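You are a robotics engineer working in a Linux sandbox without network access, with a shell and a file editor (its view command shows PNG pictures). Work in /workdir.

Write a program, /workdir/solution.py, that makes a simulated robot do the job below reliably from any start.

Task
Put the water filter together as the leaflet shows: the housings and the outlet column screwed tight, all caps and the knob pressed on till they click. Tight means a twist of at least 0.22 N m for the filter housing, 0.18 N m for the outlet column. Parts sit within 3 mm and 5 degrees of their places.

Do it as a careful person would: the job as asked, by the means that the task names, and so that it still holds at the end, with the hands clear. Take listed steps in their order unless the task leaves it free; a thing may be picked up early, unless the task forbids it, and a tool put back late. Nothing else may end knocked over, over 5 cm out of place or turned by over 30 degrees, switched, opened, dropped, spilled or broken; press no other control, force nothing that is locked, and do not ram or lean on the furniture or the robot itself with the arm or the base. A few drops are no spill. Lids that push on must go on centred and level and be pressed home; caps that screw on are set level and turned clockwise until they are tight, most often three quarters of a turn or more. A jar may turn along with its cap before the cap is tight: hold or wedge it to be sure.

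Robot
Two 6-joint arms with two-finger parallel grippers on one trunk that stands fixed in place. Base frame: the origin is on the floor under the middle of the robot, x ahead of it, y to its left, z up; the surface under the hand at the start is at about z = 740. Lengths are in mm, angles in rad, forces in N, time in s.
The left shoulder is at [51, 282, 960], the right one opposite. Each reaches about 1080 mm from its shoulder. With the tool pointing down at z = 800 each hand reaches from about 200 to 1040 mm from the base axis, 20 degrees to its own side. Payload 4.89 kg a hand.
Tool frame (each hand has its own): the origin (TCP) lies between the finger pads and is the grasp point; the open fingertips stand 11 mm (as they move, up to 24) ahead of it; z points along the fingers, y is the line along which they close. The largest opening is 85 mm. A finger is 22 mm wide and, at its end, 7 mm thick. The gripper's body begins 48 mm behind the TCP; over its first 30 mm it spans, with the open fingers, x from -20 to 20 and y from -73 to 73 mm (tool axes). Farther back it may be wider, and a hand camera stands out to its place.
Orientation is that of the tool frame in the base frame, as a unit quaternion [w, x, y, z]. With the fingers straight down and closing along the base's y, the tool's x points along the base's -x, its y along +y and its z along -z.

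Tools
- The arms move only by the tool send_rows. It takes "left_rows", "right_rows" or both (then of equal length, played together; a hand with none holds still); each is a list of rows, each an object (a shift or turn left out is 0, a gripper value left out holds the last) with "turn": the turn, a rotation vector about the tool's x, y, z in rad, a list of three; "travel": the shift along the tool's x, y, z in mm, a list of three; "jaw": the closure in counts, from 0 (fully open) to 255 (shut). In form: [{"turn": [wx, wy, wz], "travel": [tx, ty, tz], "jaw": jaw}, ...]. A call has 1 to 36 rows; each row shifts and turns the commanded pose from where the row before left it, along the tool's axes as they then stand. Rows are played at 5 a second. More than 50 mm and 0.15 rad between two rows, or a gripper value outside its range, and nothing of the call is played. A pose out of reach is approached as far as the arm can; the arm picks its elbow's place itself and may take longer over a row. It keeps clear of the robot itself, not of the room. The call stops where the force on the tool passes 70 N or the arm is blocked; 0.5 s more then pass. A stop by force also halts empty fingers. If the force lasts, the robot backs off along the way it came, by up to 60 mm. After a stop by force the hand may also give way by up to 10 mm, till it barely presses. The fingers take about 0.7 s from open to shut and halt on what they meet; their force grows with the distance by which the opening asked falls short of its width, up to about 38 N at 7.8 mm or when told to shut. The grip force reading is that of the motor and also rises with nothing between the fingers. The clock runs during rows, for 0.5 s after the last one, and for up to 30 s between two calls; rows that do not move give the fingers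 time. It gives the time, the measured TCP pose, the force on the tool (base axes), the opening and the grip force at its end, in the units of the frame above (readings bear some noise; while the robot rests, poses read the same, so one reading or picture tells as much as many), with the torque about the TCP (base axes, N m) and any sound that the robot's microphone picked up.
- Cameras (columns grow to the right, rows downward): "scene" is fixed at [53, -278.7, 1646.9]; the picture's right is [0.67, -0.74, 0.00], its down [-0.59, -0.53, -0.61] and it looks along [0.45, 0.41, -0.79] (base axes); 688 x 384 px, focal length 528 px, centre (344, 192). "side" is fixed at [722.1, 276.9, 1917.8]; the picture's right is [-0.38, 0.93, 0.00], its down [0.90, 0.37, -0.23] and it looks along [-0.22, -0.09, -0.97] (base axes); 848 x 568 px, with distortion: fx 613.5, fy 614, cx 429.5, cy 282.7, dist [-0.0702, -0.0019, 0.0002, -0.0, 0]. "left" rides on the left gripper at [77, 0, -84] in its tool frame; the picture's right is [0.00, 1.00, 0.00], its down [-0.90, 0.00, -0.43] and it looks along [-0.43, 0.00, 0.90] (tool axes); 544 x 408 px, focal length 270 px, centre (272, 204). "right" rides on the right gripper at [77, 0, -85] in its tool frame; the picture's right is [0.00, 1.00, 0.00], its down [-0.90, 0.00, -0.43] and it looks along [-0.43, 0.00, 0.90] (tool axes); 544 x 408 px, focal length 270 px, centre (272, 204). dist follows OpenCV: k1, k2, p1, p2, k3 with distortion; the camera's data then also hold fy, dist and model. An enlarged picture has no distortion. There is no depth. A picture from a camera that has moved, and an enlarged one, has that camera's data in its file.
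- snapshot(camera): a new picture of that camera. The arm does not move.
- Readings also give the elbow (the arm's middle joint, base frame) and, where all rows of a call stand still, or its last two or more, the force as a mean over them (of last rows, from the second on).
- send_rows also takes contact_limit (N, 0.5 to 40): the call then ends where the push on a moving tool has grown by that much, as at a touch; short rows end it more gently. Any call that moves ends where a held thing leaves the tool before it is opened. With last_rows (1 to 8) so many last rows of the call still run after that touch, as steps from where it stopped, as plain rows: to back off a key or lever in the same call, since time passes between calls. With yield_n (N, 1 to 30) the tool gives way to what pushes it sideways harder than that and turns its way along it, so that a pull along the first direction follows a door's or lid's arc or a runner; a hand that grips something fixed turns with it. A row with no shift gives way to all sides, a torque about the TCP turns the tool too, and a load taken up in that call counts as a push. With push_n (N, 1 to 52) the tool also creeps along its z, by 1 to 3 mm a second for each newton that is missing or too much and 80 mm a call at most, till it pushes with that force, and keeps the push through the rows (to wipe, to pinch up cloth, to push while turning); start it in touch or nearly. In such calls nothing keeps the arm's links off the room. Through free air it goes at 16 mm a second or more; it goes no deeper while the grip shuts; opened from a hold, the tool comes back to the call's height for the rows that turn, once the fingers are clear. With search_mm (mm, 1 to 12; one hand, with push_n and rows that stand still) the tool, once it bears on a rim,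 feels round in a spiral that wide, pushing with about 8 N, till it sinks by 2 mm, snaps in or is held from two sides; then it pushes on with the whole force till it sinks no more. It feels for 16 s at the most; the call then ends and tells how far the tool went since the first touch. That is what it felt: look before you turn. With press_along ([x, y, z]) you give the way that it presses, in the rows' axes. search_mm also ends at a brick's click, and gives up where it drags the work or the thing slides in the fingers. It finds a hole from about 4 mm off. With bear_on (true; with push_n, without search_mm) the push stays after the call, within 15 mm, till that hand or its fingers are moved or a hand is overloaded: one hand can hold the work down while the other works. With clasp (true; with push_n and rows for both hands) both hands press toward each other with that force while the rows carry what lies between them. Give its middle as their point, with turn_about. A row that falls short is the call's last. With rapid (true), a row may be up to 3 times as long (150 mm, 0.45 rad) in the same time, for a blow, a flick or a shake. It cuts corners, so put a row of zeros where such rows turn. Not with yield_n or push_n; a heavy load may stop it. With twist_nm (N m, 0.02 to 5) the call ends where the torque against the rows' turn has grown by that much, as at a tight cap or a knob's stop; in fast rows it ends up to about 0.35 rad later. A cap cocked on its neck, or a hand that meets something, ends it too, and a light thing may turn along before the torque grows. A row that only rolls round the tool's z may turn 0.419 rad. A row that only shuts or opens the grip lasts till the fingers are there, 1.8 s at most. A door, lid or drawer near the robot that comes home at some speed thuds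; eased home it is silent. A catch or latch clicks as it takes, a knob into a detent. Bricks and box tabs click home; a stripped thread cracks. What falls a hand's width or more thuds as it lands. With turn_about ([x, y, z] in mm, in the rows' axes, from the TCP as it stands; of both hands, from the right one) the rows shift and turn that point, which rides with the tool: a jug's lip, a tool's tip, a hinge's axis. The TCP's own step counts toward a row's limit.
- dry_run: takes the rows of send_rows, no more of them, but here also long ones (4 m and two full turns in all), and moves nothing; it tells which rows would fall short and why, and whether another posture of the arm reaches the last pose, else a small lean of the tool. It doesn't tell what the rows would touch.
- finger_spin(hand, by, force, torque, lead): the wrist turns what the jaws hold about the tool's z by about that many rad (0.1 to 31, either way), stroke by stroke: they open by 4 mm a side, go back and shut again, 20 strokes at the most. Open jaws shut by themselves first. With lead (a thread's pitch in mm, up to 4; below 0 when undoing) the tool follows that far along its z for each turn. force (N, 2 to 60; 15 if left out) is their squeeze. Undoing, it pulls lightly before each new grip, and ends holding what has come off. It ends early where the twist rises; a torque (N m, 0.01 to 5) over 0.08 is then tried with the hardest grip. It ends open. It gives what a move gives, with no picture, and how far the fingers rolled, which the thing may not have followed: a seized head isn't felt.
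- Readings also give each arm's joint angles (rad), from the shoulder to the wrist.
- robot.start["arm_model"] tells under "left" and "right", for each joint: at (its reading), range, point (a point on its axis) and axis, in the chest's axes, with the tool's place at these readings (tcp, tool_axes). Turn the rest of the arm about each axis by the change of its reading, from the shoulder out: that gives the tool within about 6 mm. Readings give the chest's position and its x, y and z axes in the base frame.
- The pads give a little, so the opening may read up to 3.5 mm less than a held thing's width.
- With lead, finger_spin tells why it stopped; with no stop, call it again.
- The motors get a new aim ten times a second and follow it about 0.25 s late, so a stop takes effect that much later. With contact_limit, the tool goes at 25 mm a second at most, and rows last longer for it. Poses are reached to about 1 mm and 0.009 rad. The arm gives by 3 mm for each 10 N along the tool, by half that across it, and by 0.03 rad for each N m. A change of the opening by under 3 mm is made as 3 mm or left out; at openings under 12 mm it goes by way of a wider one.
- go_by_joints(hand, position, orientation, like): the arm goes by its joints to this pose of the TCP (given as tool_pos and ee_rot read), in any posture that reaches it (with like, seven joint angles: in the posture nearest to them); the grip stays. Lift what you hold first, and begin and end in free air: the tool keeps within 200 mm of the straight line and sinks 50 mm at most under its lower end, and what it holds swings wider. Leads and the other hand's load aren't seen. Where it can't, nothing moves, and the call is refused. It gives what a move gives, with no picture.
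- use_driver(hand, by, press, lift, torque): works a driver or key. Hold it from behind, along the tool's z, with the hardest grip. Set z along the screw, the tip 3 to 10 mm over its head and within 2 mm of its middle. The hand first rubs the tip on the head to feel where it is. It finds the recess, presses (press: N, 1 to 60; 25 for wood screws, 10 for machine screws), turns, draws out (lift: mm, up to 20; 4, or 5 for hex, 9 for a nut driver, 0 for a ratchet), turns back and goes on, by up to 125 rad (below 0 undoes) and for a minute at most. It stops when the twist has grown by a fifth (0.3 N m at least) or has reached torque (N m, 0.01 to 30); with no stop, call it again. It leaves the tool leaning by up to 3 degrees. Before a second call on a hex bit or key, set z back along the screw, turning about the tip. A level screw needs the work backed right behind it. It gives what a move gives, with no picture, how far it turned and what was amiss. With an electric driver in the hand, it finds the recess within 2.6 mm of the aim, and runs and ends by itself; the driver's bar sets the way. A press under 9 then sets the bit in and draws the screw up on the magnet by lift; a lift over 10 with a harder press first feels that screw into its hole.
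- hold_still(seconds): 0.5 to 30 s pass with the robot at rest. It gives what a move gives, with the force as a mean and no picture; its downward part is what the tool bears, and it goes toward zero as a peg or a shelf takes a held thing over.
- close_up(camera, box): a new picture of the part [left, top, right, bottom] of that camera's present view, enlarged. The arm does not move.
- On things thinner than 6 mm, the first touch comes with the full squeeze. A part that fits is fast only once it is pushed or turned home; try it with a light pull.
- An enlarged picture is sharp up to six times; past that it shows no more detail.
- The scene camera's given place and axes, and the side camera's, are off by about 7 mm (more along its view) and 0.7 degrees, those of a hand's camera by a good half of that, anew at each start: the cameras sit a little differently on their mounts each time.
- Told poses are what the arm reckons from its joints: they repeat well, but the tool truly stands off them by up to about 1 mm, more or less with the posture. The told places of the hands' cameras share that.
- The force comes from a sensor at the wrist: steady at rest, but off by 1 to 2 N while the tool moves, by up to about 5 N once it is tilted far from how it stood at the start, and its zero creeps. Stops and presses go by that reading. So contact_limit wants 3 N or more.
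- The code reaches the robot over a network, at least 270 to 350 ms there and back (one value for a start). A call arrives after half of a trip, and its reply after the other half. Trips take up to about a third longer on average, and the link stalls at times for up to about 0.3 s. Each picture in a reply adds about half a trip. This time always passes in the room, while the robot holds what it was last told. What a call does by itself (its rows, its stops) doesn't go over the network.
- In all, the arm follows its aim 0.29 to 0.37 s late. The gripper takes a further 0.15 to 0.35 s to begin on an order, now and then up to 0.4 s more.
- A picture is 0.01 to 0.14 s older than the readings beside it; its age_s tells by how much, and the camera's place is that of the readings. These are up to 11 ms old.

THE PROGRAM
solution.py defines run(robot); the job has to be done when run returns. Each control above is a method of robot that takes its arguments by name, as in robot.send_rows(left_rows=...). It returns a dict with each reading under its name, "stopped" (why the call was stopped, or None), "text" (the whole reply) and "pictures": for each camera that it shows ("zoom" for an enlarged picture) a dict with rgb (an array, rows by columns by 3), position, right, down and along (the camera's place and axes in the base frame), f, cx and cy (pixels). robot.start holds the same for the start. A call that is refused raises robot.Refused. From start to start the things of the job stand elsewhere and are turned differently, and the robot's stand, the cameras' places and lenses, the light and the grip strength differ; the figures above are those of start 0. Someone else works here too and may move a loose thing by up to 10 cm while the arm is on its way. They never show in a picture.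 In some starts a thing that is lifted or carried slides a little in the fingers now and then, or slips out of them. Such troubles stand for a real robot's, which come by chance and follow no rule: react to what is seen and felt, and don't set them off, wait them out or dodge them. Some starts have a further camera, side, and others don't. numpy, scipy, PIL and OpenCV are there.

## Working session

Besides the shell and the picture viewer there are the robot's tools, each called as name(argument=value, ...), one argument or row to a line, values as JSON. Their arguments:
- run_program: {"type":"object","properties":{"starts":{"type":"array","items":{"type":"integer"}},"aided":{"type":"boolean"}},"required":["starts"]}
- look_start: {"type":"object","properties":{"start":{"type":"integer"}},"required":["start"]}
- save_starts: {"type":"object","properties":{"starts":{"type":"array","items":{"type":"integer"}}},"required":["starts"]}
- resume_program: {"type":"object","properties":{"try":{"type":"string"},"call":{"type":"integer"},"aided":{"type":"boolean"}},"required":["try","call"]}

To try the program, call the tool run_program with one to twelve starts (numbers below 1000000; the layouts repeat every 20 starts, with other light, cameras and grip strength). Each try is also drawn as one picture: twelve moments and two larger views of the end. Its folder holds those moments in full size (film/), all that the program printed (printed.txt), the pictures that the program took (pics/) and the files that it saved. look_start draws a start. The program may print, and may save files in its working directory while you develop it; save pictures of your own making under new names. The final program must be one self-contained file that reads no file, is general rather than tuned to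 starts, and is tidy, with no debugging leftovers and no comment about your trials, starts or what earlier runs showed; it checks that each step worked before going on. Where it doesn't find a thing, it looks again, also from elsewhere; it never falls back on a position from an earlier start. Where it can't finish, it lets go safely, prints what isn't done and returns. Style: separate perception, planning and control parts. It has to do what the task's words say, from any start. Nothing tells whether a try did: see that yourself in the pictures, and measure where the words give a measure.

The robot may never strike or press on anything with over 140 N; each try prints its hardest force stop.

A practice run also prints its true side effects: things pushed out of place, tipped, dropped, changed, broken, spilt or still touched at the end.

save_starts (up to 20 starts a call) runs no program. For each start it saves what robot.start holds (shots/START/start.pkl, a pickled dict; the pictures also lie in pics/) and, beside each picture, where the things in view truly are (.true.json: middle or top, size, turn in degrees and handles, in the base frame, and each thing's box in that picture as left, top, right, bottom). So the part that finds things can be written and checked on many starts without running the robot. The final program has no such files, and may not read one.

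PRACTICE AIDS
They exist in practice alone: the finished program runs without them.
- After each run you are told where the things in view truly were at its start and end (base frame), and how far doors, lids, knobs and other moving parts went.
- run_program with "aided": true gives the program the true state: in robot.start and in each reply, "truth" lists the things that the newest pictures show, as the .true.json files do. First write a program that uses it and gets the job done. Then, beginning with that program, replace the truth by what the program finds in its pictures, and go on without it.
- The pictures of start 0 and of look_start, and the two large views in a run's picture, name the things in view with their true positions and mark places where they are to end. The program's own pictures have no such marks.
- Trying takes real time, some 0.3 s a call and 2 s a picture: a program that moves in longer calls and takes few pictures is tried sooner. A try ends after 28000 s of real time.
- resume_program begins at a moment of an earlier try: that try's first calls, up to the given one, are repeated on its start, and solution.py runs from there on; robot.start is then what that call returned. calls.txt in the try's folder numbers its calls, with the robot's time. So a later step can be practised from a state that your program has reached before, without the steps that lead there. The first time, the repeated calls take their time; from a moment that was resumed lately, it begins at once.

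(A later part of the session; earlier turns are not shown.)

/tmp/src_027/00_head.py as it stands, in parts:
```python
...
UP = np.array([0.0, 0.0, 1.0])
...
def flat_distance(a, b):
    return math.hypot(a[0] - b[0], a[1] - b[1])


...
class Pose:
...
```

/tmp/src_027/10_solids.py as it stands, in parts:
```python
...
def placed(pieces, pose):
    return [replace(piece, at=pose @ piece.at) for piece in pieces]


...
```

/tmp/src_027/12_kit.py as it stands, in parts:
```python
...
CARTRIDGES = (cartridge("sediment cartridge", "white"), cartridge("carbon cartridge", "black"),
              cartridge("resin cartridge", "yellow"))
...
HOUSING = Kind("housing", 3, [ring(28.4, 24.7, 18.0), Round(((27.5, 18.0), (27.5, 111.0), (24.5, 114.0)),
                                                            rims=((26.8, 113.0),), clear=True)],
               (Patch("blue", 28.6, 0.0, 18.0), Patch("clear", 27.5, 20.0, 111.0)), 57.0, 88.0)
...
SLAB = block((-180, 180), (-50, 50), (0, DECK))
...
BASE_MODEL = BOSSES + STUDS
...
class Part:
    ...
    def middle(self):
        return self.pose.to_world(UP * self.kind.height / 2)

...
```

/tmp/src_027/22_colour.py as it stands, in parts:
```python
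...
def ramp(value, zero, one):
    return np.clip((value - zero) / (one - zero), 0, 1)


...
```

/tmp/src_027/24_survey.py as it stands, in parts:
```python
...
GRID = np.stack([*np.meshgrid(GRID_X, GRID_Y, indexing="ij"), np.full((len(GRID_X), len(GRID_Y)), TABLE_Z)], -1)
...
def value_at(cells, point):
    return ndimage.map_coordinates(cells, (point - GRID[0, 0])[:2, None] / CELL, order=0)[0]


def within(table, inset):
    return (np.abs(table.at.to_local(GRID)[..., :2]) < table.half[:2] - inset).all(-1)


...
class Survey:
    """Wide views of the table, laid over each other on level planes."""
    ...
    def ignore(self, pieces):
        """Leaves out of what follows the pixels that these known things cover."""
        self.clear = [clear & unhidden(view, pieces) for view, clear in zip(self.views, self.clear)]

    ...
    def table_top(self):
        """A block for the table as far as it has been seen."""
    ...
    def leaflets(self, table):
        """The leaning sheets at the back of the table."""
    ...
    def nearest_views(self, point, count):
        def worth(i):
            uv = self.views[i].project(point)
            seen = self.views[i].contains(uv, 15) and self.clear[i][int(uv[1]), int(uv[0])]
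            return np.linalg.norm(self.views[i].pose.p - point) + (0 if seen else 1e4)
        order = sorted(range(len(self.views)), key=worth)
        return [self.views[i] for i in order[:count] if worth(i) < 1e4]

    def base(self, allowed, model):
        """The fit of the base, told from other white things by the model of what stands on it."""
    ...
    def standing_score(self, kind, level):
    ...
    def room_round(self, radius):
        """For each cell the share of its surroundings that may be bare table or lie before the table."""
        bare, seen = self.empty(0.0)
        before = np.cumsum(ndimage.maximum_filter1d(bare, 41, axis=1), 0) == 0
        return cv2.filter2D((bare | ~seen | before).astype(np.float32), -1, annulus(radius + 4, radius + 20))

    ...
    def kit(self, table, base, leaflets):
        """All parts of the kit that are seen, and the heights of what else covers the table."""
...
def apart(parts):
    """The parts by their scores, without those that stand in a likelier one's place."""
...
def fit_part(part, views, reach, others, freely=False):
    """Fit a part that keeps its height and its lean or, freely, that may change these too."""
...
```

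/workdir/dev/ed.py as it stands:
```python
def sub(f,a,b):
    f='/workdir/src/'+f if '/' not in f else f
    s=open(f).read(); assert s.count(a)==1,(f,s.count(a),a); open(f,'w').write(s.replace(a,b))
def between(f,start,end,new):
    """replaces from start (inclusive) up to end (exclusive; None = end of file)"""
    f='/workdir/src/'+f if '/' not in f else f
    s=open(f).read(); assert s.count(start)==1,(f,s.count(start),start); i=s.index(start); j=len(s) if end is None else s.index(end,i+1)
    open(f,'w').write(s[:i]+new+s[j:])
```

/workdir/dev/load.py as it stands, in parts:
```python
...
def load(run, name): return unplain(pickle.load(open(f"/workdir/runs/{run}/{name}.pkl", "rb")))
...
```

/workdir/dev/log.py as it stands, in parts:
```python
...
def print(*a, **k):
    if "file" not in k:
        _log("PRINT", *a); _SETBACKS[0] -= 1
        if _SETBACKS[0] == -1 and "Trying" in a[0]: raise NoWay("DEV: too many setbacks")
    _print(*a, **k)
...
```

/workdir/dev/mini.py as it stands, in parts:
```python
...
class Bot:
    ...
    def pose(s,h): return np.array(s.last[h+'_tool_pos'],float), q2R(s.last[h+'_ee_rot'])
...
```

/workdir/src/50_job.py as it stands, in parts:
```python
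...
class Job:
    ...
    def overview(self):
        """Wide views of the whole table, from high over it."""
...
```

View /workdir/pics/m.png

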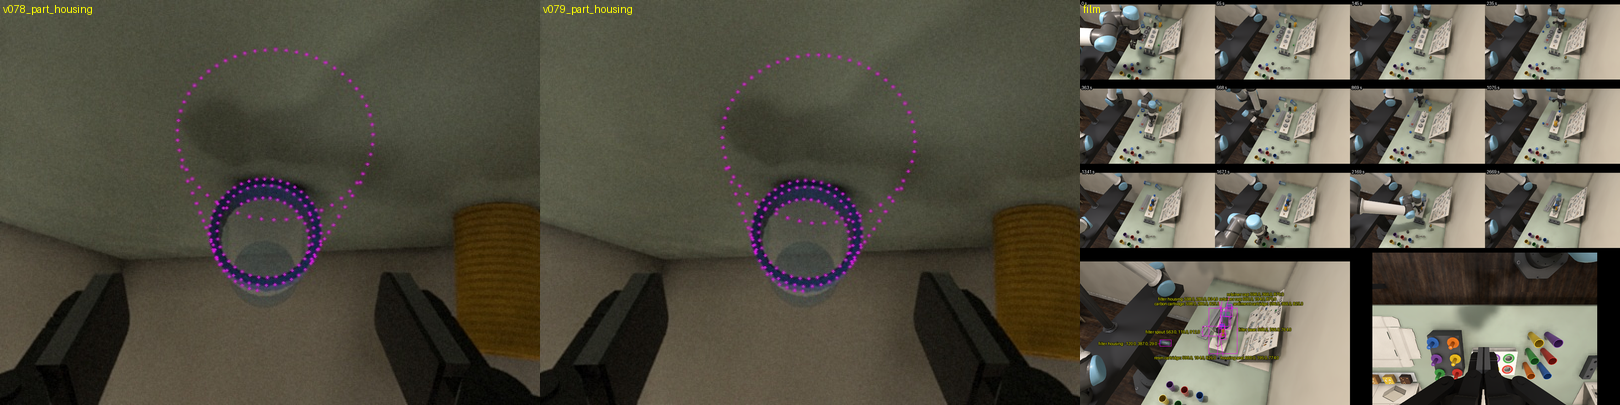

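```bash
cd /workdir && sed -n '/^def likeness/,$p' src/24_survey.py | head -5; grep -n "^def \|^class \|    def " src/24_survey.py src/22_colour.py; sed -n '/^def apart/,/^def /p;/    def candidates/,$p' src/24_survey.py
```

```text
src/24_survey.py:14:def stencil(size, yaw, inside):
src/24_survey.py:22:def annulus(inner, outer):
src/24_survey.py:26:def bar(yaw, start, end, half_width, hollow=0.0):
src/24_survey.py:31:def border(yaw, half_length, half_width, gap, breadth):
src/24_survey.py:32:    def inside(a, b):
src/24_survey.py:38:def contrast(plane, inside, outside):
src/24_survey.py:45:def best_over(yaws, score):
src/24_survey.py:50:def peaks(score, spacing, least, count):
src/24_survey.py:60:def front_edge(cells, depth):
src/24_survey.py:71:def value_at(cells, point):
src/24_survey.py:75:def within(table, inset):
src/24_survey.py:79:class Relief:
src/24_survey.py:83:    def __init__(self, heights):
src/24_survey.py:91:    def distance(self, q):
src/24_survey.py:96:class Survey:
src/24_survey.py:99:    def __init__(self, views, tone):
src/24_survey.py:104:    def ignore(self, pieces):
src/24_survey.py:108:    def layers(self, colour, height):
src/24_survey.py:120:    def plane(self, colour, *heights):
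src/24_survey.py:124:    def empty(self, height):
src/24_survey.py:129:    def table_top(self):
src/24_survey.py:138:    def leaflets(self, table):
src/24_survey.py:151:    def heights(self, table, known=()):
src/24_survey.py:163:    def nearest_views(self, point, count):
src/24_survey.py:164:        def worth(i):
src/24_survey.py:171:    def base(self, allowed, model):
src/24_survey.py:181:    def standing_score(self, kind, level):
src/24_survey.py:197:    def lying_score(self, kind):
src/24_survey.py:200:        def score(yaw):
src/24_survey.py:209:    def room_round(self, radius):
src/24_survey.py:215:    def candidates(self, kind, expected):
src/24_survey.py:226:    def find(self, kind, expected, known):
src/24_survey.py:239:    def kit(self, table, base, leaflets):
src/24_survey.py:252:def apart(parts):
src/24_survey.py:261:def fit_part(part, views, reach, others, freely=False):
src/22_colour.py:7:def ramp(value, zero, one):
src/22_colour.py:11:def tones(rgb):
src/22_colour.py:17:def table_tone(views):
src/22_colour.py:25:def colour_masks(view, tone):
src/22_colour.py:52:def silhouette(view, pieces):
src/22_colour.py:56:    def filled(points):
src/22_colour.py:72:def widened(mask, pixels):
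src/22_colour.py:76:def unhidden(view, pieces):
src/22_colour.py:80:def jointly(scores):
src/22_colour.py:84:def likeness(part, views, masks, clear):
    def candidates(self, kind, expected):
        """Places that look like a part of this kind as it comes in the kit: the housings lie, the others stand."""
        lying = kind is HOUSING
        score, yaws = self.lying_score(kind) if lying else self.standing_score(kind, kind.rest)
        if not lying and not kind.rest:
            score = score * ramp(self.room_round(kind.radius), 0.3, 0.6)
        for i in peaks(score * expected, kind.radius + 14, 0.12, kind.count + 3):
            for slide in (0.0, -9.0, 9.0) if lying else (0.0,):
                pose = resting(kind, GRID[i] + slide * heading(yaws[i]), lying * math.pi / 2, yaws[i], kind.rest)
                yield Part(kind, pose, expected[i])

    def find(self, kind, expected, known):
        """The parts of this kind that the views show apart from the known solids, the likeliest first.

        expected tells for each cell how well such a part may be there.
        """
        found = []
        for part in self.candidates(kind, expected * (distance_to(known, GRID + UP * (DECK + 5), 5.0) > 3)):
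            if views := self.nearest_views(part.middle, 3):
                fit = fit_part(part, views, 6.0, known)
                looks = likeness(Part(kind, fit.pose), self.views, self.masks, self.clear)
                found.append(Part(kind, fit.pose, part.score * looks * math.sqrt(fit.support)))
        return apart(found)

    def kit(self, table, base, leaflets):
        """All parts of the kit that are seen, and the heights of what else covers the table."""
        known, parts = placed([SLAB] + BASE_MODEL, base) + leaflets, []
        expected = within(table, 0) * ramp(np.linalg.norm(GRID - base.p, axis=2), 850, 600)
        self.ignore(known)
        for kind in KINDS:
            found = self.find(kind, expected, known)[:kind.count]
            pieces = [piece for part in found for piece in part.pieces]
            self.ignore(pieces)
            parts, known = parts + found, known + pieces
        return parts, self.heights(table, known)


def apart(parts):
def apart(parts):
    """The parts by their scores, without those that stand in a likelier one's place."""
    """The parts by their scores, without those that stand in a likelier one's place."""
    chosen = []
    chosen = []
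    for part in sorted(parts, key=lambda part: -part.score):
    for part in sorted(parts, key=lambda part: -part.score):
        if all(flat_distance(part.middle, other.middle) > 1.6 * part.kind.radius for other in chosen):
        if all(flat_distance(part.middle, other.middle) > 1.6 * part.kind.radius for other in chosen):
            chosen.append(part)
            chosen.append(part)
    return chosen
    return chosen




def fit_part(part, views, reach, others, freely=False):
def fit_part(part, views, reach, others, freely=False):
    """Fit a part that keeps its height and its lean or, freely, that may change these too."""
    turns = part.kind is SPOUT or abs(part.pose.axis[2]) < 0.9
    yaws = (0.0, -0.12, 0.12) if turns and part.kind is not SPOUT and not freely else (0.0,)
    sigma = (3, 3, 3, 0.12, 0.12, 0.12) if freely else (reach, reach, 0.3, 0, 0, 0.15 * turns)
    centred = Pose(part.pose.p - part.middle, part.pose.R)
    guesses = [Pose(part.middle, turn(UP * yaw)) for yaw in yaws]
    fit = fit_solid(views, placed(part.kind.model, centred), guesses, sigma, reach, others)
    return replace(fit, pose=fit.pose @ centred)
```

```bash
cd /workdir && cat > dev/margins.py <<'EOF'
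import re,glob,sys
C={'housing':3,'seal':3,'riser pipe':3,'retainer cap':3}
for d in sorted(sum((glob.glob(f'runs/{r}_start*') for r in sys.argv[1:]),[])):
    out=[]
    for l in open(d+'/log.txt'):
        m=re.match(r'c48 t\d+ +find ([a-z ]+?) (\[.*)',l) or re.match(r'c\d\d t\d+ +find ([a-z ]+?) (\[.*)',l)
        if m:
            s=[float(x) for x in re.findall(r':([\d.]+)',m.group(2))]; n=C.get(m.group(1),1); s+=[0]*4
            if s[n-1]<0.3 or s[n]>0.6*s[n-1]: out.append('%s %.2f/%.2f'%(m.group(1)[:10],s[n-1],s[n]))
    print(d[5:],' | '.join(out))
EOF
python3 dev/margins.py 024 025 026 027; cat dev/s2.py | head -30
```

```text
024_start1 housing 0.00/0.00 | sediment c 0.00/0.00 | carbon car 0.00/0.00 | resin cart 0.00/0.00 | seal 0.00/0.00 | outlet was 0.00/0.00 | outlet col 0.00/0.00 | riser pipe 0.00/0.00 | retainer c 0.00/0.00 | inlet cap 0.00/0.00 | knob 0.00/0.00 | spout 0.00/0.00
024_start10 housing 0.00/0.00 | sediment c 0.00/0.00 | carbon car 0.00/0.00 | resin cart 0.00/0.00 | seal 0.00/0.00 | outlet was 0.00/0.00 | outlet col 0.00/0.00 | riser pipe 0.00/0.00 | retainer c 0.00/0.00 | inlet cap 0.00/0.00 | knob 0.00/0.00 | spout 0.00/0.00
024_start3 housing 0.00/0.00 | sediment c 0.00/0.00 | carbon car 0.00/0.00 | resin cart 0.00/0.00 | seal 0.00/0.00 | outlet was 0.00/0.00 | outlet col 0.00/0.00 | riser pipe 0.00/0.00 | retainer c 0.00/0.00 | inlet cap 0.00/0.00 | knob 0.00/0.00 | spout 0.00/0.00
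024_start4 housing 0.00/0.00 | sediment c 0.00/0.00 | carbon car 0.00/0.00 | resin cart 0.00/0.00 | seal 0.00/0.00 | outlet was 0.00/0.00 | outlet col 0.00/0.00 | riser pipe 0.00/0.00 | retainer c 0.00/0.00 | inlet cap 0.00/0.00 | knob 0.00/0.00 | spout 0.00/0.00
024_start5 housing 0.00/0.00 | sediment c 0.00/0.00 | carbon car 0.00/0.00 | resin cart 0.00/0.00 | seal 0.00/0.00 | outlet was 0.00/0.00 | outlet col 0.00/0.00 | riser pipe 0.00/0.00 | retainer c 0.00/0.00 | inlet cap 0.00/0.00 | knob 0.00/0.00 | spout 0.00/0.00
024_start6 housing 0.00/0.00 | sediment c 0.00/0.00 | carbon car 0.00/0.00 | resin cart 0.00/0.00 | seal 0.00/0.00 | outlet was 0.00/0.00 | outlet col 0.00/0.00 | riser pipe 0.00/0.00 | retainer c 0.00/0.00 | inlet cap 0.00/0.00 | knob 0.00/0.00 | spout 0.00/0.00
024_start7 housing 0.00/0.00 | sediment c 0.00/0.00 | carbon car 0.00/0.00 | resin cart 0.00/0.00 | seal 0.00/0.00 | outlet was 0.00/0.00 | outlet col 0.00/0.00 | riser pipe 0.00/0.00 | retainer c 0.00/0.00 | inlet cap 0.00/0.00 | knob 0.00/0.00 | spout 0.00/0.00
024_start8 housing 0.00/0.00 | sediment c 0.00/0.00 | carbon car 0.00/0.00 | resin cart 0.00/0.00 | seal 0.00/0.00 | outlet was 0.00/0.00 | outlet col 0.00/0.00 | riser pipe 0.00/0.00 | retainer c 0.00/0.00 | inlet cap 0.00/0.00 | knob 0.00/0.00 | spout 0.00/0.00
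024_start9 housing 0.00/0.00 | sediment c 0.00/0.00 | carbon car 0.00/0.00 | resin cart 0.00/0.00 | seal 0.00/0.00 | outlet was 0.00/0.00 | outlet col 0.00/0.00 | riser pipe 0.00/0.00 | retainer c 0.00/0.00 | inlet cap 0.00/0.00 | knob 0.00/0.00 | spout 0.00/0.00 | inlet cap 0.00/0.00
025_start11 housing 0.00/0.00 | sediment c 0.00/0.00 | carbon car 0.00/0.00 | resin cart 0.00/0.00 | seal 0.00/0.00 | outlet was 0.00/0.00 | outlet col 0.00/0.00 | riser pipe 0.00/0.00 | retainer c 0.00/0.00 | inlet cap 0.00/0.00 | knob 0.00/0.00 | spout 0.00/0.00
025_start12 housing 0.00/0.00 | sediment c 0.00/0.00 | carbon car 0.00/0.00 | resin cart 0.00/0.00 | seal 0.00/0.00 | outlet was 0.00/0.00 | outlet col 0.00/0.00 | riser pipe 0.00/0.00 | retainer c 0.00/0.00 | inlet cap 0.00/0.00 | knob 0.00/0.00 | spout 0.00/0.00
025_start13 housing 0.00/0.00 | sediment c 0.00/0.00 | carbon car 0.00/0.00 | resin cart 0.00/0.00 | seal 0.00/0.00 | outlet was 0.00/0.00 | outlet col 0.00/0.00 | riser pipe 0.00/0.00 | retainer c 0.00/0.00 | inlet cap 0.00/0.00 | knob 0.00/0.00 | spout 0.00/0.00 | inlet cap 0.00/0.00
025_start14 housing 0.00/0.00 | sediment c 0.00/0.00 | carbon car 0.00/0.00 | resin cart 0.00/0.00 | seal 0.00/0.00 | outlet was 0.00/0.00 | outlet col 0.00/0.00 | riser pipe 0.00/0.00 | retainer c 0.00/0.00 | inlet cap 0.00/0.00 | knob 0.00/0.00 | spout 0.00/0.00
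025_start15 housing 0.00/0.00 | sediment c 0.00/0.00 | carbon car 0.00/0.00 | resin cart 0.00/0.00 | seal 0.00/0.00 | outlet was 0.00/0.00 | outlet col 0.00/0.00 | riser pipe 0.00/0.00 | retainer c 0.00/0.00 | inlet cap 0.00/0.00 | knob 0.00/0.00 | spout 0.00/0.00
025_start16 housing 0.00/0.00 | sediment c 0.00/0.00 | carbon car 0.00/0.00 | resin cart 0.00/0.00 | seal 0.00/0.00 | outlet was 0.00/0.00 | outlet col 0.00/0.00 | riser pipe 0.00/0.00 | retainer c 0.00/0.00 | inlet cap 0.00/0.00 | knob 0.00/0.00 | spout 0.00/0.00
025_start17 housing 0.00/0.00 | sediment c 0.00/0.00 | carbon car 0.00/0.00 | resin cart 0.00/0.00 | seal 0.00/0.00 | outlet was 0.00/0.00 | outlet col 0.00/0.00 | riser pipe 0.00/0.00 | retainer c 0.00/0.00 | inlet cap 0.00/0.00 | knob 0.00/0.00 | spout 0.00/0.00
025_start18 housing 0.00/0.00 | sediment c 0.00/0.00 | carbon car 0.00/0.00 | resin cart 0.00/0.00 | seal 0.00/0.00 | outlet was 0.00/0.00 | outlet col 0.00/0.00 | riser pipe 0.00/0.00 | retainer c 0.00/0.00 | inlet cap 0.00/0.00 | knob 0.00/0.00 | spout 0.00/0.00
025_start19 housing 0.00/0.00 | sediment c 0.00/0.00 | carbon car 0.00/0.00 | resin cart 0.00/0.00 | seal 0.00/0.00 | outlet was 0.00/0.00 | outlet col 0.00/0.00 | riser pipe 0.00/0.00 | retainer c 0.00/0.00 | inlet cap 0.00/0.00 | knob 0.00/0.00 | spout 0.00/0.00
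025_start7 housing 0.00/0.00 | sediment c 0.00/0.00 | carbon car 0.00/0.00 | resin cart 0.00/0.00 | seal 0.00/0.00 | outlet was 0.00/0.00 | outlet col 0.00/0.00 | riser pipe 0.00/0.00 | retainer c 0.00/0.00 | inlet cap 0.00/0.00 | knob 0.00/0.00 | spout 0.00/0.00
026_start0 housing 0.00/0.00 | sediment c 0.00/0.00 | carbon car 0.00/0.00 | resin cart 0.00/0.00 | seal 0.00/0.00 | outlet was 0.00/0.00 | outlet col 0.00/0.00 | riser pipe 0.00/0.00 | retainer c 0.00/0.00 | inlet cap 0.00/0.00 | knob 0.00/0.00 | spout 0.00/0.00 | spout 0.00/0.00 | spout 0.00/0.00 | seal 0.00/0.00
026_start1 housing 0.00/0.00 | sediment c 0.00/0.00 | carbon car 0.00/0.00 | resin cart 0.00/0.00 | seal 0.00/0.00 | outlet was 0.00/0.00 | outlet col 0.00/0.00 | riser pipe 0.00/0.00 | retainer c 0.00/0.00 | inlet cap 0.00/0.00 | knob 0.00/0.00 | spout 0.00/0.00 | outlet was 0.00/0.00 | inlet cap 0.00/0.00
026_start11 housing 0.00/0.00 | sediment c 0.00/0.00 | carbon car 0.00/0.00 | resin cart 0.00/0.00 | seal 0.00/0.00 | outlet was 0.00/0.00 | outlet col 0.00/0.00 | riser pipe 0.00/0.00 | retainer c 0.00/0.00 | inlet cap 0.00/0.00 | knob 0.00/0.00 | spout 0.00/0.00 | retainer c 0.00/0.00 | retainer c 0.00/0.00 | outlet col 0.00/0.00
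026_start12 housing 0.00/0.00 | sediment c 0.00/0.00 | carbon car 0.00/0.00 | resin cart 0.00/0.00 | seal 0.00/0.00 | outlet was 0.00/0.00 | outlet col 0.00/0.00 | riser pipe 0.00/0.00 | retainer c 0.00/0.00 | inlet cap 0.00/0.00 | knob 0.00/0.00 | spout 0.00/0.00 | knob 0.00/0.00
026_start16 housing 0.00/0.00 | sediment c 0.00/0.00 | carbon car 0.00/0.00 | resin cart 0.00/0.00 | seal 0.00/0.00 | outlet was 0.00/0.00 | outlet col 0.00/0.00 | riser pipe 0.00/0.00 | retainer c 0.00/0.00 | inlet cap 0.00/0.00 | knob 0.00/0.00 | spout 0.00/0.00 | retainer c 0.00/0.00 | housing 0.00/0.00
026_start18 housing 0.00/0.00 | sediment c 0.00/0.00 | carbon car 0.00/0.00 | resin cart 0.00/0.00 | seal 0.00/0.00 | outlet was 0.00/0.00 | outlet col 0.00/0.00 | riser pipe 0.00/0.00 | retainer c 0.00/0.00 | inlet cap 0.00/0.00 | knob 0.00/0.00 | spout 0.00/0.00 | spout 0.00/0.00 | spout 0.00/0.00 | retainer c 0.00/0.00
026_start2 housing 0.00/0.00 | sediment c 0.00/0.00 | carbon car 0.00/0.00 | resin cart 0.00/0.00 | seal 0.00/0.00 | outlet was 0.00/0.00 | outlet col 0.00/0.00 | riser pipe 0.00/0.00 | retainer c 0.00/0.00 | inlet cap 0.00/0.00 | knob 0.00/0.00 | spout 0.00/0.00 | inlet cap 0.00/0.00 | riser pipe 0.00/0.00
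026_start4 housing 0.00/0.00 | sediment c 0.00/0.00 | carbon car 0.00/0.00 | resin cart 0.00/0.00 | seal 0.00/0.00 | outlet was 0.00/0.00 | outlet col 0.00/0.00 | riser pipe 0.00/0.00 | retainer c 0.00/0.00 | inlet cap 0.00/0.00 | knob 0.00/0.00 | spout 0.00/0.00 | carbon car 0.00/0.00 | carbon car 0.00/0.00
026_start6 housing 0.00/0.00 | sediment c 0.00/0.00 | carbon car 0.00/0.00 | resin cart 0.00/0.00 | seal 0.00/0.00 | outlet was 0.00/0.00 | outlet col 0.00/0.00 | riser pipe 0.00/0.00 | retainer c 0.00/0.00 | inlet cap 0.00/0.00 | knob 0.00/0.00 | spout 0.00/0.00 | retainer c 0.00/0.00 | seal 0.00/0.00
026_start9 housing 0.00/0.00 | sediment c 0.00/0.00 | carbon car 0.00/0.00 | resin cart 0.00/0.00 | seal 0.00/0.00 | outlet was 0.00/0.00 | outlet col 0.00/0.00 | riser pipe 0.00/0.00 | retainer c 0.00/0.00 | inlet cap 0.00/0.00 | knob 0.00/0.00 | spout 0.00/0.00 | spout 0.00/0.00
027_start0 riser pipe 0.24/0.10 | knob 0.28/0.06
027_start1 riser pipe 0.24/0.04
027_start10 housing 0.28/0.24 | riser pipe 0.27/0.04
027_start2 
027_start3 riser pipe 0.19/0.03 | knob 0.22/0.09
027_start4 riser pipe 0.22/0.10 | knob 0.19/0.12 | spout 0.44/0.35
027_start5 riser pipe 0.14/0.00 | knob 0.24/0.06
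027_start6 riser pipe 0.17/0.05 | knob 0.29/0.07
027_start8 riser pipe 0.27/0.08 | spout 0.42/0.33
027_start9 riser pipe 0.21/0.02
import sys
args=sys.argv[1:]; sys.argv=sys.argv[:1]; __name__='x'
exec(open('/workdir/dev/s1.py').read())
out=[]
for a in args:
    st,name,n=a.split(':'); st=int(st); kind=globals()[name]
    D=pickle.load(open(f'/workdir/runs/006_start{st}/data.pkl','rb')); V=[]
    for h,pic,rd in D['survey']:
        T=Pose(np.array(rd[h+'_tool_pos']),q2R(rd[h+'_ee_rot'])); V.append(View(pic,h,Pose(*CAL[st][h]),placed(hand_model(85)[:7],T)))
    tone={h:table_tone([v for v in V if v.hand==h]) for h in HANDS}
    S=Survey(V,tone); table=S.table_top(); on=within(table,0)
    B=S.base(on).pose; known=placed([SLAB]+BASE_MODEL,B); S.ignore(known); leaf=S.leaflets(table); known+=leaf; S.ignore(leaf)
    for k in KINDS:
        C=S.find(k,on,known)
        if k is kind: break
        new=[pc for p in C[:k.count] for pc in p.pieces]; known+=new; S.ignore(new)
    p=C[int(n)]; print(a,[(c.middle.round(),round(c.score,2),round(likeness(c,S.views,S.masks,S.clear),2)) for c in C])
    for v in (S.nearest_views(p.middle,3)*3)[:3]:
        i=V.index(v); im=draw(v,p.pieces,scale=3); c=v.project(p.middle)*3; x,y=np.clip(c-200,0,np.array(im.shape[1::-1])-400).astype(int)
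        out.append(im[y:y+400,x:x+400])
        m=np.dstack([S.masks[i][q.colour] for q in (kind.patches*3)[:2]]+[S.masks[i]['table']*.4])
        out.append(cv2.resize((255*m).astype(np.uint8),None,fx=3,fy=3)[y:y+400,x:x+400])
montage(out,6,280)
```

```bash
cd /workdir && cat > /tmp/e.py <<'EOF'
exec(open('/workdir/dev/ed.py').read())
between('24_survey.py','def apart(parts):','def fit_part(','''def apart(parts):
    """The parts by their scores, without those that stand in a likelier one's place."""
    chosen = []
    for part in sorted(parts, key=lambda part: -part.score):
        if all(flat_distance(part.middle, other.middle) > 1.6 * part.kind.radius
               and flat_distance(part.pose.p, other.pose.p) > part.kind.radius for other in chosen):
            chosen.append(part)
    return chosen


''')
EOF
python3 /tmp/e.py; cat > dev/sv.py <<'EOF'
exec(open('/workdir/dev/load.py').read())
import glob,os
res={}
runs=[d.split('/')[-1] for r in sys.argv[2:] for d in sorted(glob.glob('/workdir/runs/%s*'%r)) if os.path.exists(d+'/scene.pkl') and os.path.exists(d+'/overview.pkl')]
for run in runs:
    views=load(run,'overview')[0]; table,leaflets,base,heights,loose,corr,tone=load(run,'scene')
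    for v in views: v.pose=v.told@Pose(*corr[v.hand])
    S=Survey(views,tone); table=S.table_top(); S.ignore(placed([SLAB],base)); leaflets=S.leaflets(table); out={}
    f=S.find
    def find(kind,e,k): r=f(kind,e,k); out[kind.name]=[(p.middle,p.score) for p in r[:kind.count+2]]; return r
    S.find=find; S.kit(table,base,leaflets); res[run]=out
pickle.dump(res,open(sys.argv[1],'wb'))
EOF
(time python3 dev/sv.py /tmp/sv1.pkl 024 025 > /tmp/sv1.txt 2>&1) 2>&1 | grep real & python3 dev/sv.py /tmp/sv2.pkl 026 027 > /tmp/sv2.txt 2>&1; wait; cat /tmp/sv1.txt /tmp/sv2.txt | tail -5
cat > dev/sv_report.py <<'EOF'
import pickle,sys,numpy as np
R={}
for f in sys.argv[1:]: R.update(pickle.load(open(f,'rb')))
C={'housing':3,'seal':3,'riser pipe':3,'retainer cap':3}
lay=lambda r:int(r.split('start')[1])%20
for run,o in R.items():
    msg=[]
    for k,L in o.items():
        n=C.get(k,1); s=[x[1] for x in L]+[0]*4
        others=[q for r,q in R.items() if lay(r)==lay(run) and r!=run]
        odd=[p.round().astype(int).tolist() for p,_ in L[:n] if others and not any(np.linalg.norm(p-q)<6 for oo in others for q,_ in oo[k][:n])]
        if s[n-1]<0.15 or s[n]>0.6*s[n-1] or odd: msg.append('%s %.2f/%.2f %s'%(k[:8],s[n-1],s[n],odd or ''))
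    if msg: print(run,' | '.join(msg))
print(len(R),'runs')
EOF
python3 dev/sv_report.py /tmp/sv1.pkl /tmp/sv2.pkl
```

```text
real	2m55.292s
024_start4 spout 0.45/0.34 
024_start5 housing 0.17/0.00 [[520, 473, 769]]
024_start7 carbon c 0.00/0.00 
024_start8 spout 0.41/0.30 
025_start11 spout 0.46/0.31 
025_start12 riser pi 0.04/0.00  | spout 0.37/0.24 
025_start13 spout 0.38/0.30 
025_start14 spout 0.45/0.36 
025_start15 spout 0.48/0.33 
025_start17 spout 0.49/0.37 
025_start7 carbon c 0.48/0.08 [[194, 272, 777]] | spout 0.47/0.38 
026_start11 spout 0.44/0.29 
026_start12 riser pi 0.08/0.00  | spout 0.37/0.23 
026_start4 spout 0.45/0.33 
027_start4 knob 0.19/0.12  | spout 0.44/0.35 
027_start5 housing 0.17/0.00 [[616, 438, 769]] | riser pi 0.14/0.00 
027_start8 spout 0.42/0.33 
39 runs
```

```bash
cd /workdir && python3 - <<'EOF'
import pickle
R={}
for f in ('/tmp/sv1.pkl','/tmp/sv2.pkl'): R.update(pickle.load(open(f,'rb')))
for r,k in (('024_start5','housing'),('027_start5','housing'),('025_start12','riser pipe'),('026_start12','riser pipe'),('027_start10','housing'),('025_start14','spout'),('027_start4','spout'),('027_start4','knob')):
    print(r,k,[(p.round().astype(int).tolist(),round(float(s),2)) for p,s in R[r][k]])
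import numpy as np
for k in R['027_start5']:
    n={'housing':3,'seal':3,'riser pipe':3,'retainer cap':3}.get(k,1)
    print(k,np.sort([([s for _,s in o[k]]+[0]*3)[n-1] for o in R.values()]).round(2)[:7])
EOF
sed -n '/    def standing_score/,/    def candidates/p' src/24_survey.py; sed -n '/^def colour_masks/,$p' src/22_colour.py
```

```text
024_start5 housing [([457, 323, 769], 0.62), ([520, 473, 769], 0.56), ([570, 438, 768], 0.17)]
027_start5 housing [([458, 323, 769], 0.63), ([616, 438, 769], 0.54), ([570, 438, 769], 0.17)]
025_start12 riser pipe [([469, -94, 798], 0.21), ([504, -67, 798], 0.19), ([541, -40, 798], 0.04)]
026_start12 riser pipe [([469, -94, 798], 0.23), ([505, -67, 798], 0.19), ([541, -40, 798], 0.08)]
027_start10 housing [([538, 655, 769], 0.54), ([469, 533, 769], 0.42), ([292, 565, 768], 0.24)]
025_start14 spout [([300, -228, 750], 0.45), ([327, -24, 750], 0.36), ([279, -27, 750], 0.23)]
027_start4 spout [([415, -92, 750], 0.44), ([330, 77, 750], 0.35), ([288, 77, 750], 0.25)]
027_start4 knob [([262, -181, 750], 0.19), ([532, -20, 750], 0.12), ([184, 372, 750], 0.08)]
housing [0.17 0.17 0.24 0.31 0.35 0.35 0.36]
sediment cartridge [0.66 0.66 0.69 0.73 0.73 0.74 0.74]
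carbon cartridge [0.   0.48 0.55 0.56 0.57 0.57 0.58]
resin cartridge [0.75 0.76 0.81 0.82 0.83 0.83 0.83]
seal [0.44 0.46 0.46 0.48 0.48 0.49 0.49]
outlet washer [0.75 0.75 0.75 0.76 0.76 0.76 0.77]
outlet column [0.56 0.56 0.58 0.6  0.6  0.62 0.62]
riser pipe [0.04 0.08 0.14 0.16 0.17 0.17 0.17]
retainer cap [0.56 0.61 0.62 0.63 0.63 0.63 0.63]
inlet cap [0.67 0.68 0.68 0.68 0.69 0.7  0.72]
knob [0.19 0.2  0.21 0.22 0.22 0.24 0.25]
spout [0.37 0.37 0.38 0.39 0.41 0.41 0.41]
    def standing_score(self, kind, level):
        if kind is SPOUT:
            hub, arm = self.plane("chrome", level + 20), self.plane("chrome", level + 27)
            score, yaws = best_over(np.arange(0, 2 * math.pi, math.pi / 36), lambda yaw: contrast(
                arm, bar(yaw, 30, 85, 4), bar(yaw, 30, 85, 14)))
            return contrast(hub, annulus(7, 15), annulus(21, 30)) + score, yaws
        scores = []
        for patch in kind.patches:
            count = math.ceil((patch.high - patch.low) / 25)
            plane = self.plane(patch.colour, *(level + np.linspace(patch.low, patch.high, 2 * count + 1)[1::2]))
            inside = annulus(patch.bore, max(patch.radius - 1, patch.bore + 3))
            scores.append(contrast(plane, inside, annulus(patch.radius + 4, patch.radius + 12) * patch.stands_out))
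            if kind is SEAL:
                scores = [2 * np.minimum(scores[0], contrast(plane, inside, annulus(14, 21)))]
        return jointly(scores), np.zeros(GRID.shape[:2])

    def lying_score(self, kind):
        planes = [self.plane(patch.colour, kind.radius) for patch in kind.patches]

        def score(yaw):
            scores = []
            for plane, patch in zip(planes, kind.patches):
                start, end = patch.low - kind.height / 2, patch.high - kind.height / 2
                around = bar(yaw, start - 8, end + 8, patch.radius + 10) * patch.stands_out
                scores.append(contrast(plane, bar(yaw, start, end, patch.radius), around))
            return 2 * jointly(scores)
        return best_over(np.arange(0, 2 * math.pi, math.pi / 18), score)

    def room_round(self, radius):
        """For each cell the share of its surroundings that may be bare table or lie before the table."""
        bare, seen = self.empty(0.0)
        before = np.cumsum(ndimage.maximum_filter1d(bare, 41, axis=1), 0) == 0
        return cv2.filter2D((bare | ~seen | before).astype(np.float32), -1, annulus(radius + 4, radius + 20))

    def candidates(self, kind, expected):
def colour_masks(view, tone):
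    """For each named colour how well each pixel matches it, judged against the table's tone."""
    green, warm, light = tones(view.rgb)
    green, warm = green - tone[0], warm - tone[1]
    table = ramp(np.hypot(green / 0.03, warm / 0.12), 1.9, 0.9)
    bare = light[table > 0.9]
    light = light - (np.median(bare) if bare.size > 5000 else np.percentile(light, 70))
    grey = ramp(green, -0.025, -0.055) * ramp(green, -0.2, -0.14) * ramp(np.abs(warm), 0.3, 0.2)
    shaded = ramp(np.hypot((green - 0.035) / 0.03, (warm - 0.12) / 0.12), 1.9, 0.9) * ramp(light, -0.3, -0.5)
    table = np.maximum(table * ramp(light, -1.2, -0.9), shaded * ramp(light, -1.4, -1.1))
    masks = {
        "table": table,
        "blue": ramp(warm, -0.4, -0.65),
        "bluish": ramp(warm, -0.15, -0.3) * ramp(green, -0.03, -0.07),
        "clear": ramp(warm, -0.08, -0.18) * ramp(green, -0.1, -0.07) * ramp(warm, -0.65, -0.4),
        "green": ramp(green, 0.12, 0.25) * ramp(np.abs(warm), 0.6, 0.4),
        "yellow": ramp(warm, 0.4, 0.8) * ramp(green, -0.02, 0.1),
        "red": ramp(warm, 0.3, 0.6) * ramp(green, -0.15, -0.25),
        "black": grey * ramp(light, -0.45, -1.05),
        "white": grey * ramp(light, -0.65, -0.3) * ramp(warm, -0.09, -0.04),
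        "chrome": ramp(np.hypot(green / 0.03, warm / 0.07), 0.8, 1.7) * ramp(light, -1.4, -1.1)
        * ramp(np.abs(warm - 0.1), 0.3, 0.2) * ramp(green, 0.02, 0.0),
    }
    masks["mirror"] = np.maximum(masks["chrome"], ramp(np.hypot(green / 0.08, warm / 0.25), 1.5, 1.0))
    return {name: mask.astype(np.float16) for name, mask in masks.items()}


def silhouette(view, pieces):
    """1 for the pixels that the pieces cover."""
    total = np.zeros(view.rgb.shape[:2], np.uint8)

    def filled(points):
        mask = np.zeros_like(total)
        points = points[view.pose.to_local(points)[:, 2] > 8]
        if len(points):
            cv2.fillConvexPoly(mask, cv2.convexHull((8 * view.project(points)).round().astype(np.int32)), 1, shift=3)
        return mask

    for piece in pieces:
        mask = filled(piece.at.to_world(piece.corners))
        if isinstance(piece, Round) and piece.bore:
            foot, top = (filled(piece.at.to_world(circle(piece.bore, h, 24))) for h in piece.span)
            mask &= 1 - (foot & top)
        total |= mask
    return total


def widened(mask, pixels):
    return cv2.distanceTransform(1 - mask, cv2.DIST_L2, 3) <= pixels


def unhidden(view, pieces):
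    return ~widened(silhouette(view, pieces), 3 * view.f / LENS_F)


def jointly(scores):
    return np.prod(np.maximum(scores, 0), axis=0) ** (1 / len(scores))


def likeness(part, views, masks, clear):
    """How well the part's colours fill its outline, and end there, in the views' clear pixels."""
    sums = np.zeros((len(part.kind.patches), 4))
    for view, colours, usable in zip(views, masks, clear):
        pixel = view.pixel_size(part.middle)
        whole = silhouette(view, part.pieces)
        beyond = usable & ~widened(whole, 1.0 + 1.5 / pixel)
        for row, patch in zip(sums, part.kind.patches):
            piece = Round(((patch.radius, patch.low), (patch.radius, patch.high)), patch.bore, at=part.pose)
            area = whole if len(sums) == 1 else silhouette(view, [piece])
            inside, around = (area > 0) & usable, widened(area, 7.0 / pixel) & beyond
            colour = np.float32(colours[patch.colour])
            row += np.array([colour[inside].sum(), inside.sum(), colour[around].sum(), around.sum()]) * pixel ** 2
    stands_out = np.array([patch.stands_out for patch in part.kind.patches])
    return float(jointly(sums[:, 0] / (sums[:, 1] + 10) - stands_out * sums[:, 2] / (sums[:, 3] + 10)))
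```

```bash
cd /workdir && cat > /tmp/e.py <<'EOF'
exec(open('/workdir/dev/ed.py').read())
sub('24_survey.py','0.12, kind.count + 3):','0.12, 16 if lying else kind.count + 3):')
EOF
python3 /tmp/e.py; cat > /tmp/t.py <<'EOF'
exec(open('/workdir/dev/load.py').read())
def prep(run):
    views=load(run,'overview')[0]; table,leaflets,base,heights,loose,corr,tone=load(run,'scene')
    for v in views: v.pose=v.told@Pose(*corr[v.hand])
    S=Survey(views,tone); table=S.table_top(); S.ignore(placed([SLAB],base)); leaflets=S.leaflets(table)
    known=placed([SLAB] + BASE_MODEL, base) + leaflets; expected = within(table, 0) * ramp(np.linalg.norm(GRID - base.p, axis=2), 850, 600); S.ignore(known)
    return S,table,known,expected
for run in ('024_start5','027_start5','027_start10'):
    S,table,known,e=prep(run); t0=time.time(); print([(p.middle.round().astype(int).tolist(),round(float(p.score),2)) for p in S.find(HOUSING,e,known)[:5]],time.time()-t0)
for run in ('024_start7','025_start7'):
    S,table,known,e=prep(run); k=CARTRIDGES[1]; p=np.array([194,272,740.]); print(table.at.p[0]-table.half[0],value_at(e,p),value_at(S.standing_score(k,0)[0],p),value_at(S.room_round(20),p),[(q.middle.round(),round(q.score,2)) for q in S.find(k,e,known)])
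    v=S.nearest_views(p+UP*36,1)[0]; cv2.imwrite('/tmp/%s.jpg'%run,v.rgb[...,::-1])
EOF
python3 /tmp/t.py; python3 dev/montage.py 2 544 n /tmp/024_start7.jpg /tmp/025_start7.jpg
```

```text
[([457, 323, 769], 0.62), ([520, 473, 769], 0.56), ([570, 438, 768], 0.17)] 2.671091318130493
[([458, 323, 769], 0.63), ([616, 438, 769], 0.54), ([570, 438, 769], 0.17)] 2.5159268379211426
[([538, 655, 769], 0.54), ([469, 533, 769], 0.42), ([292, 565, 768], 0.24)] 1.985304594039917
190.42341878745657 1.0 0.43645114 0.99801594 []
190.28699573777544 1.0 0.35529816 1.0 [(array([194., 272., 777.]), np.float64(0.48)), (array([ 409., -420.,  776.]), np.float64(0.08)), (array([349.,  13., 776.]), np.float64(0.05))]
```

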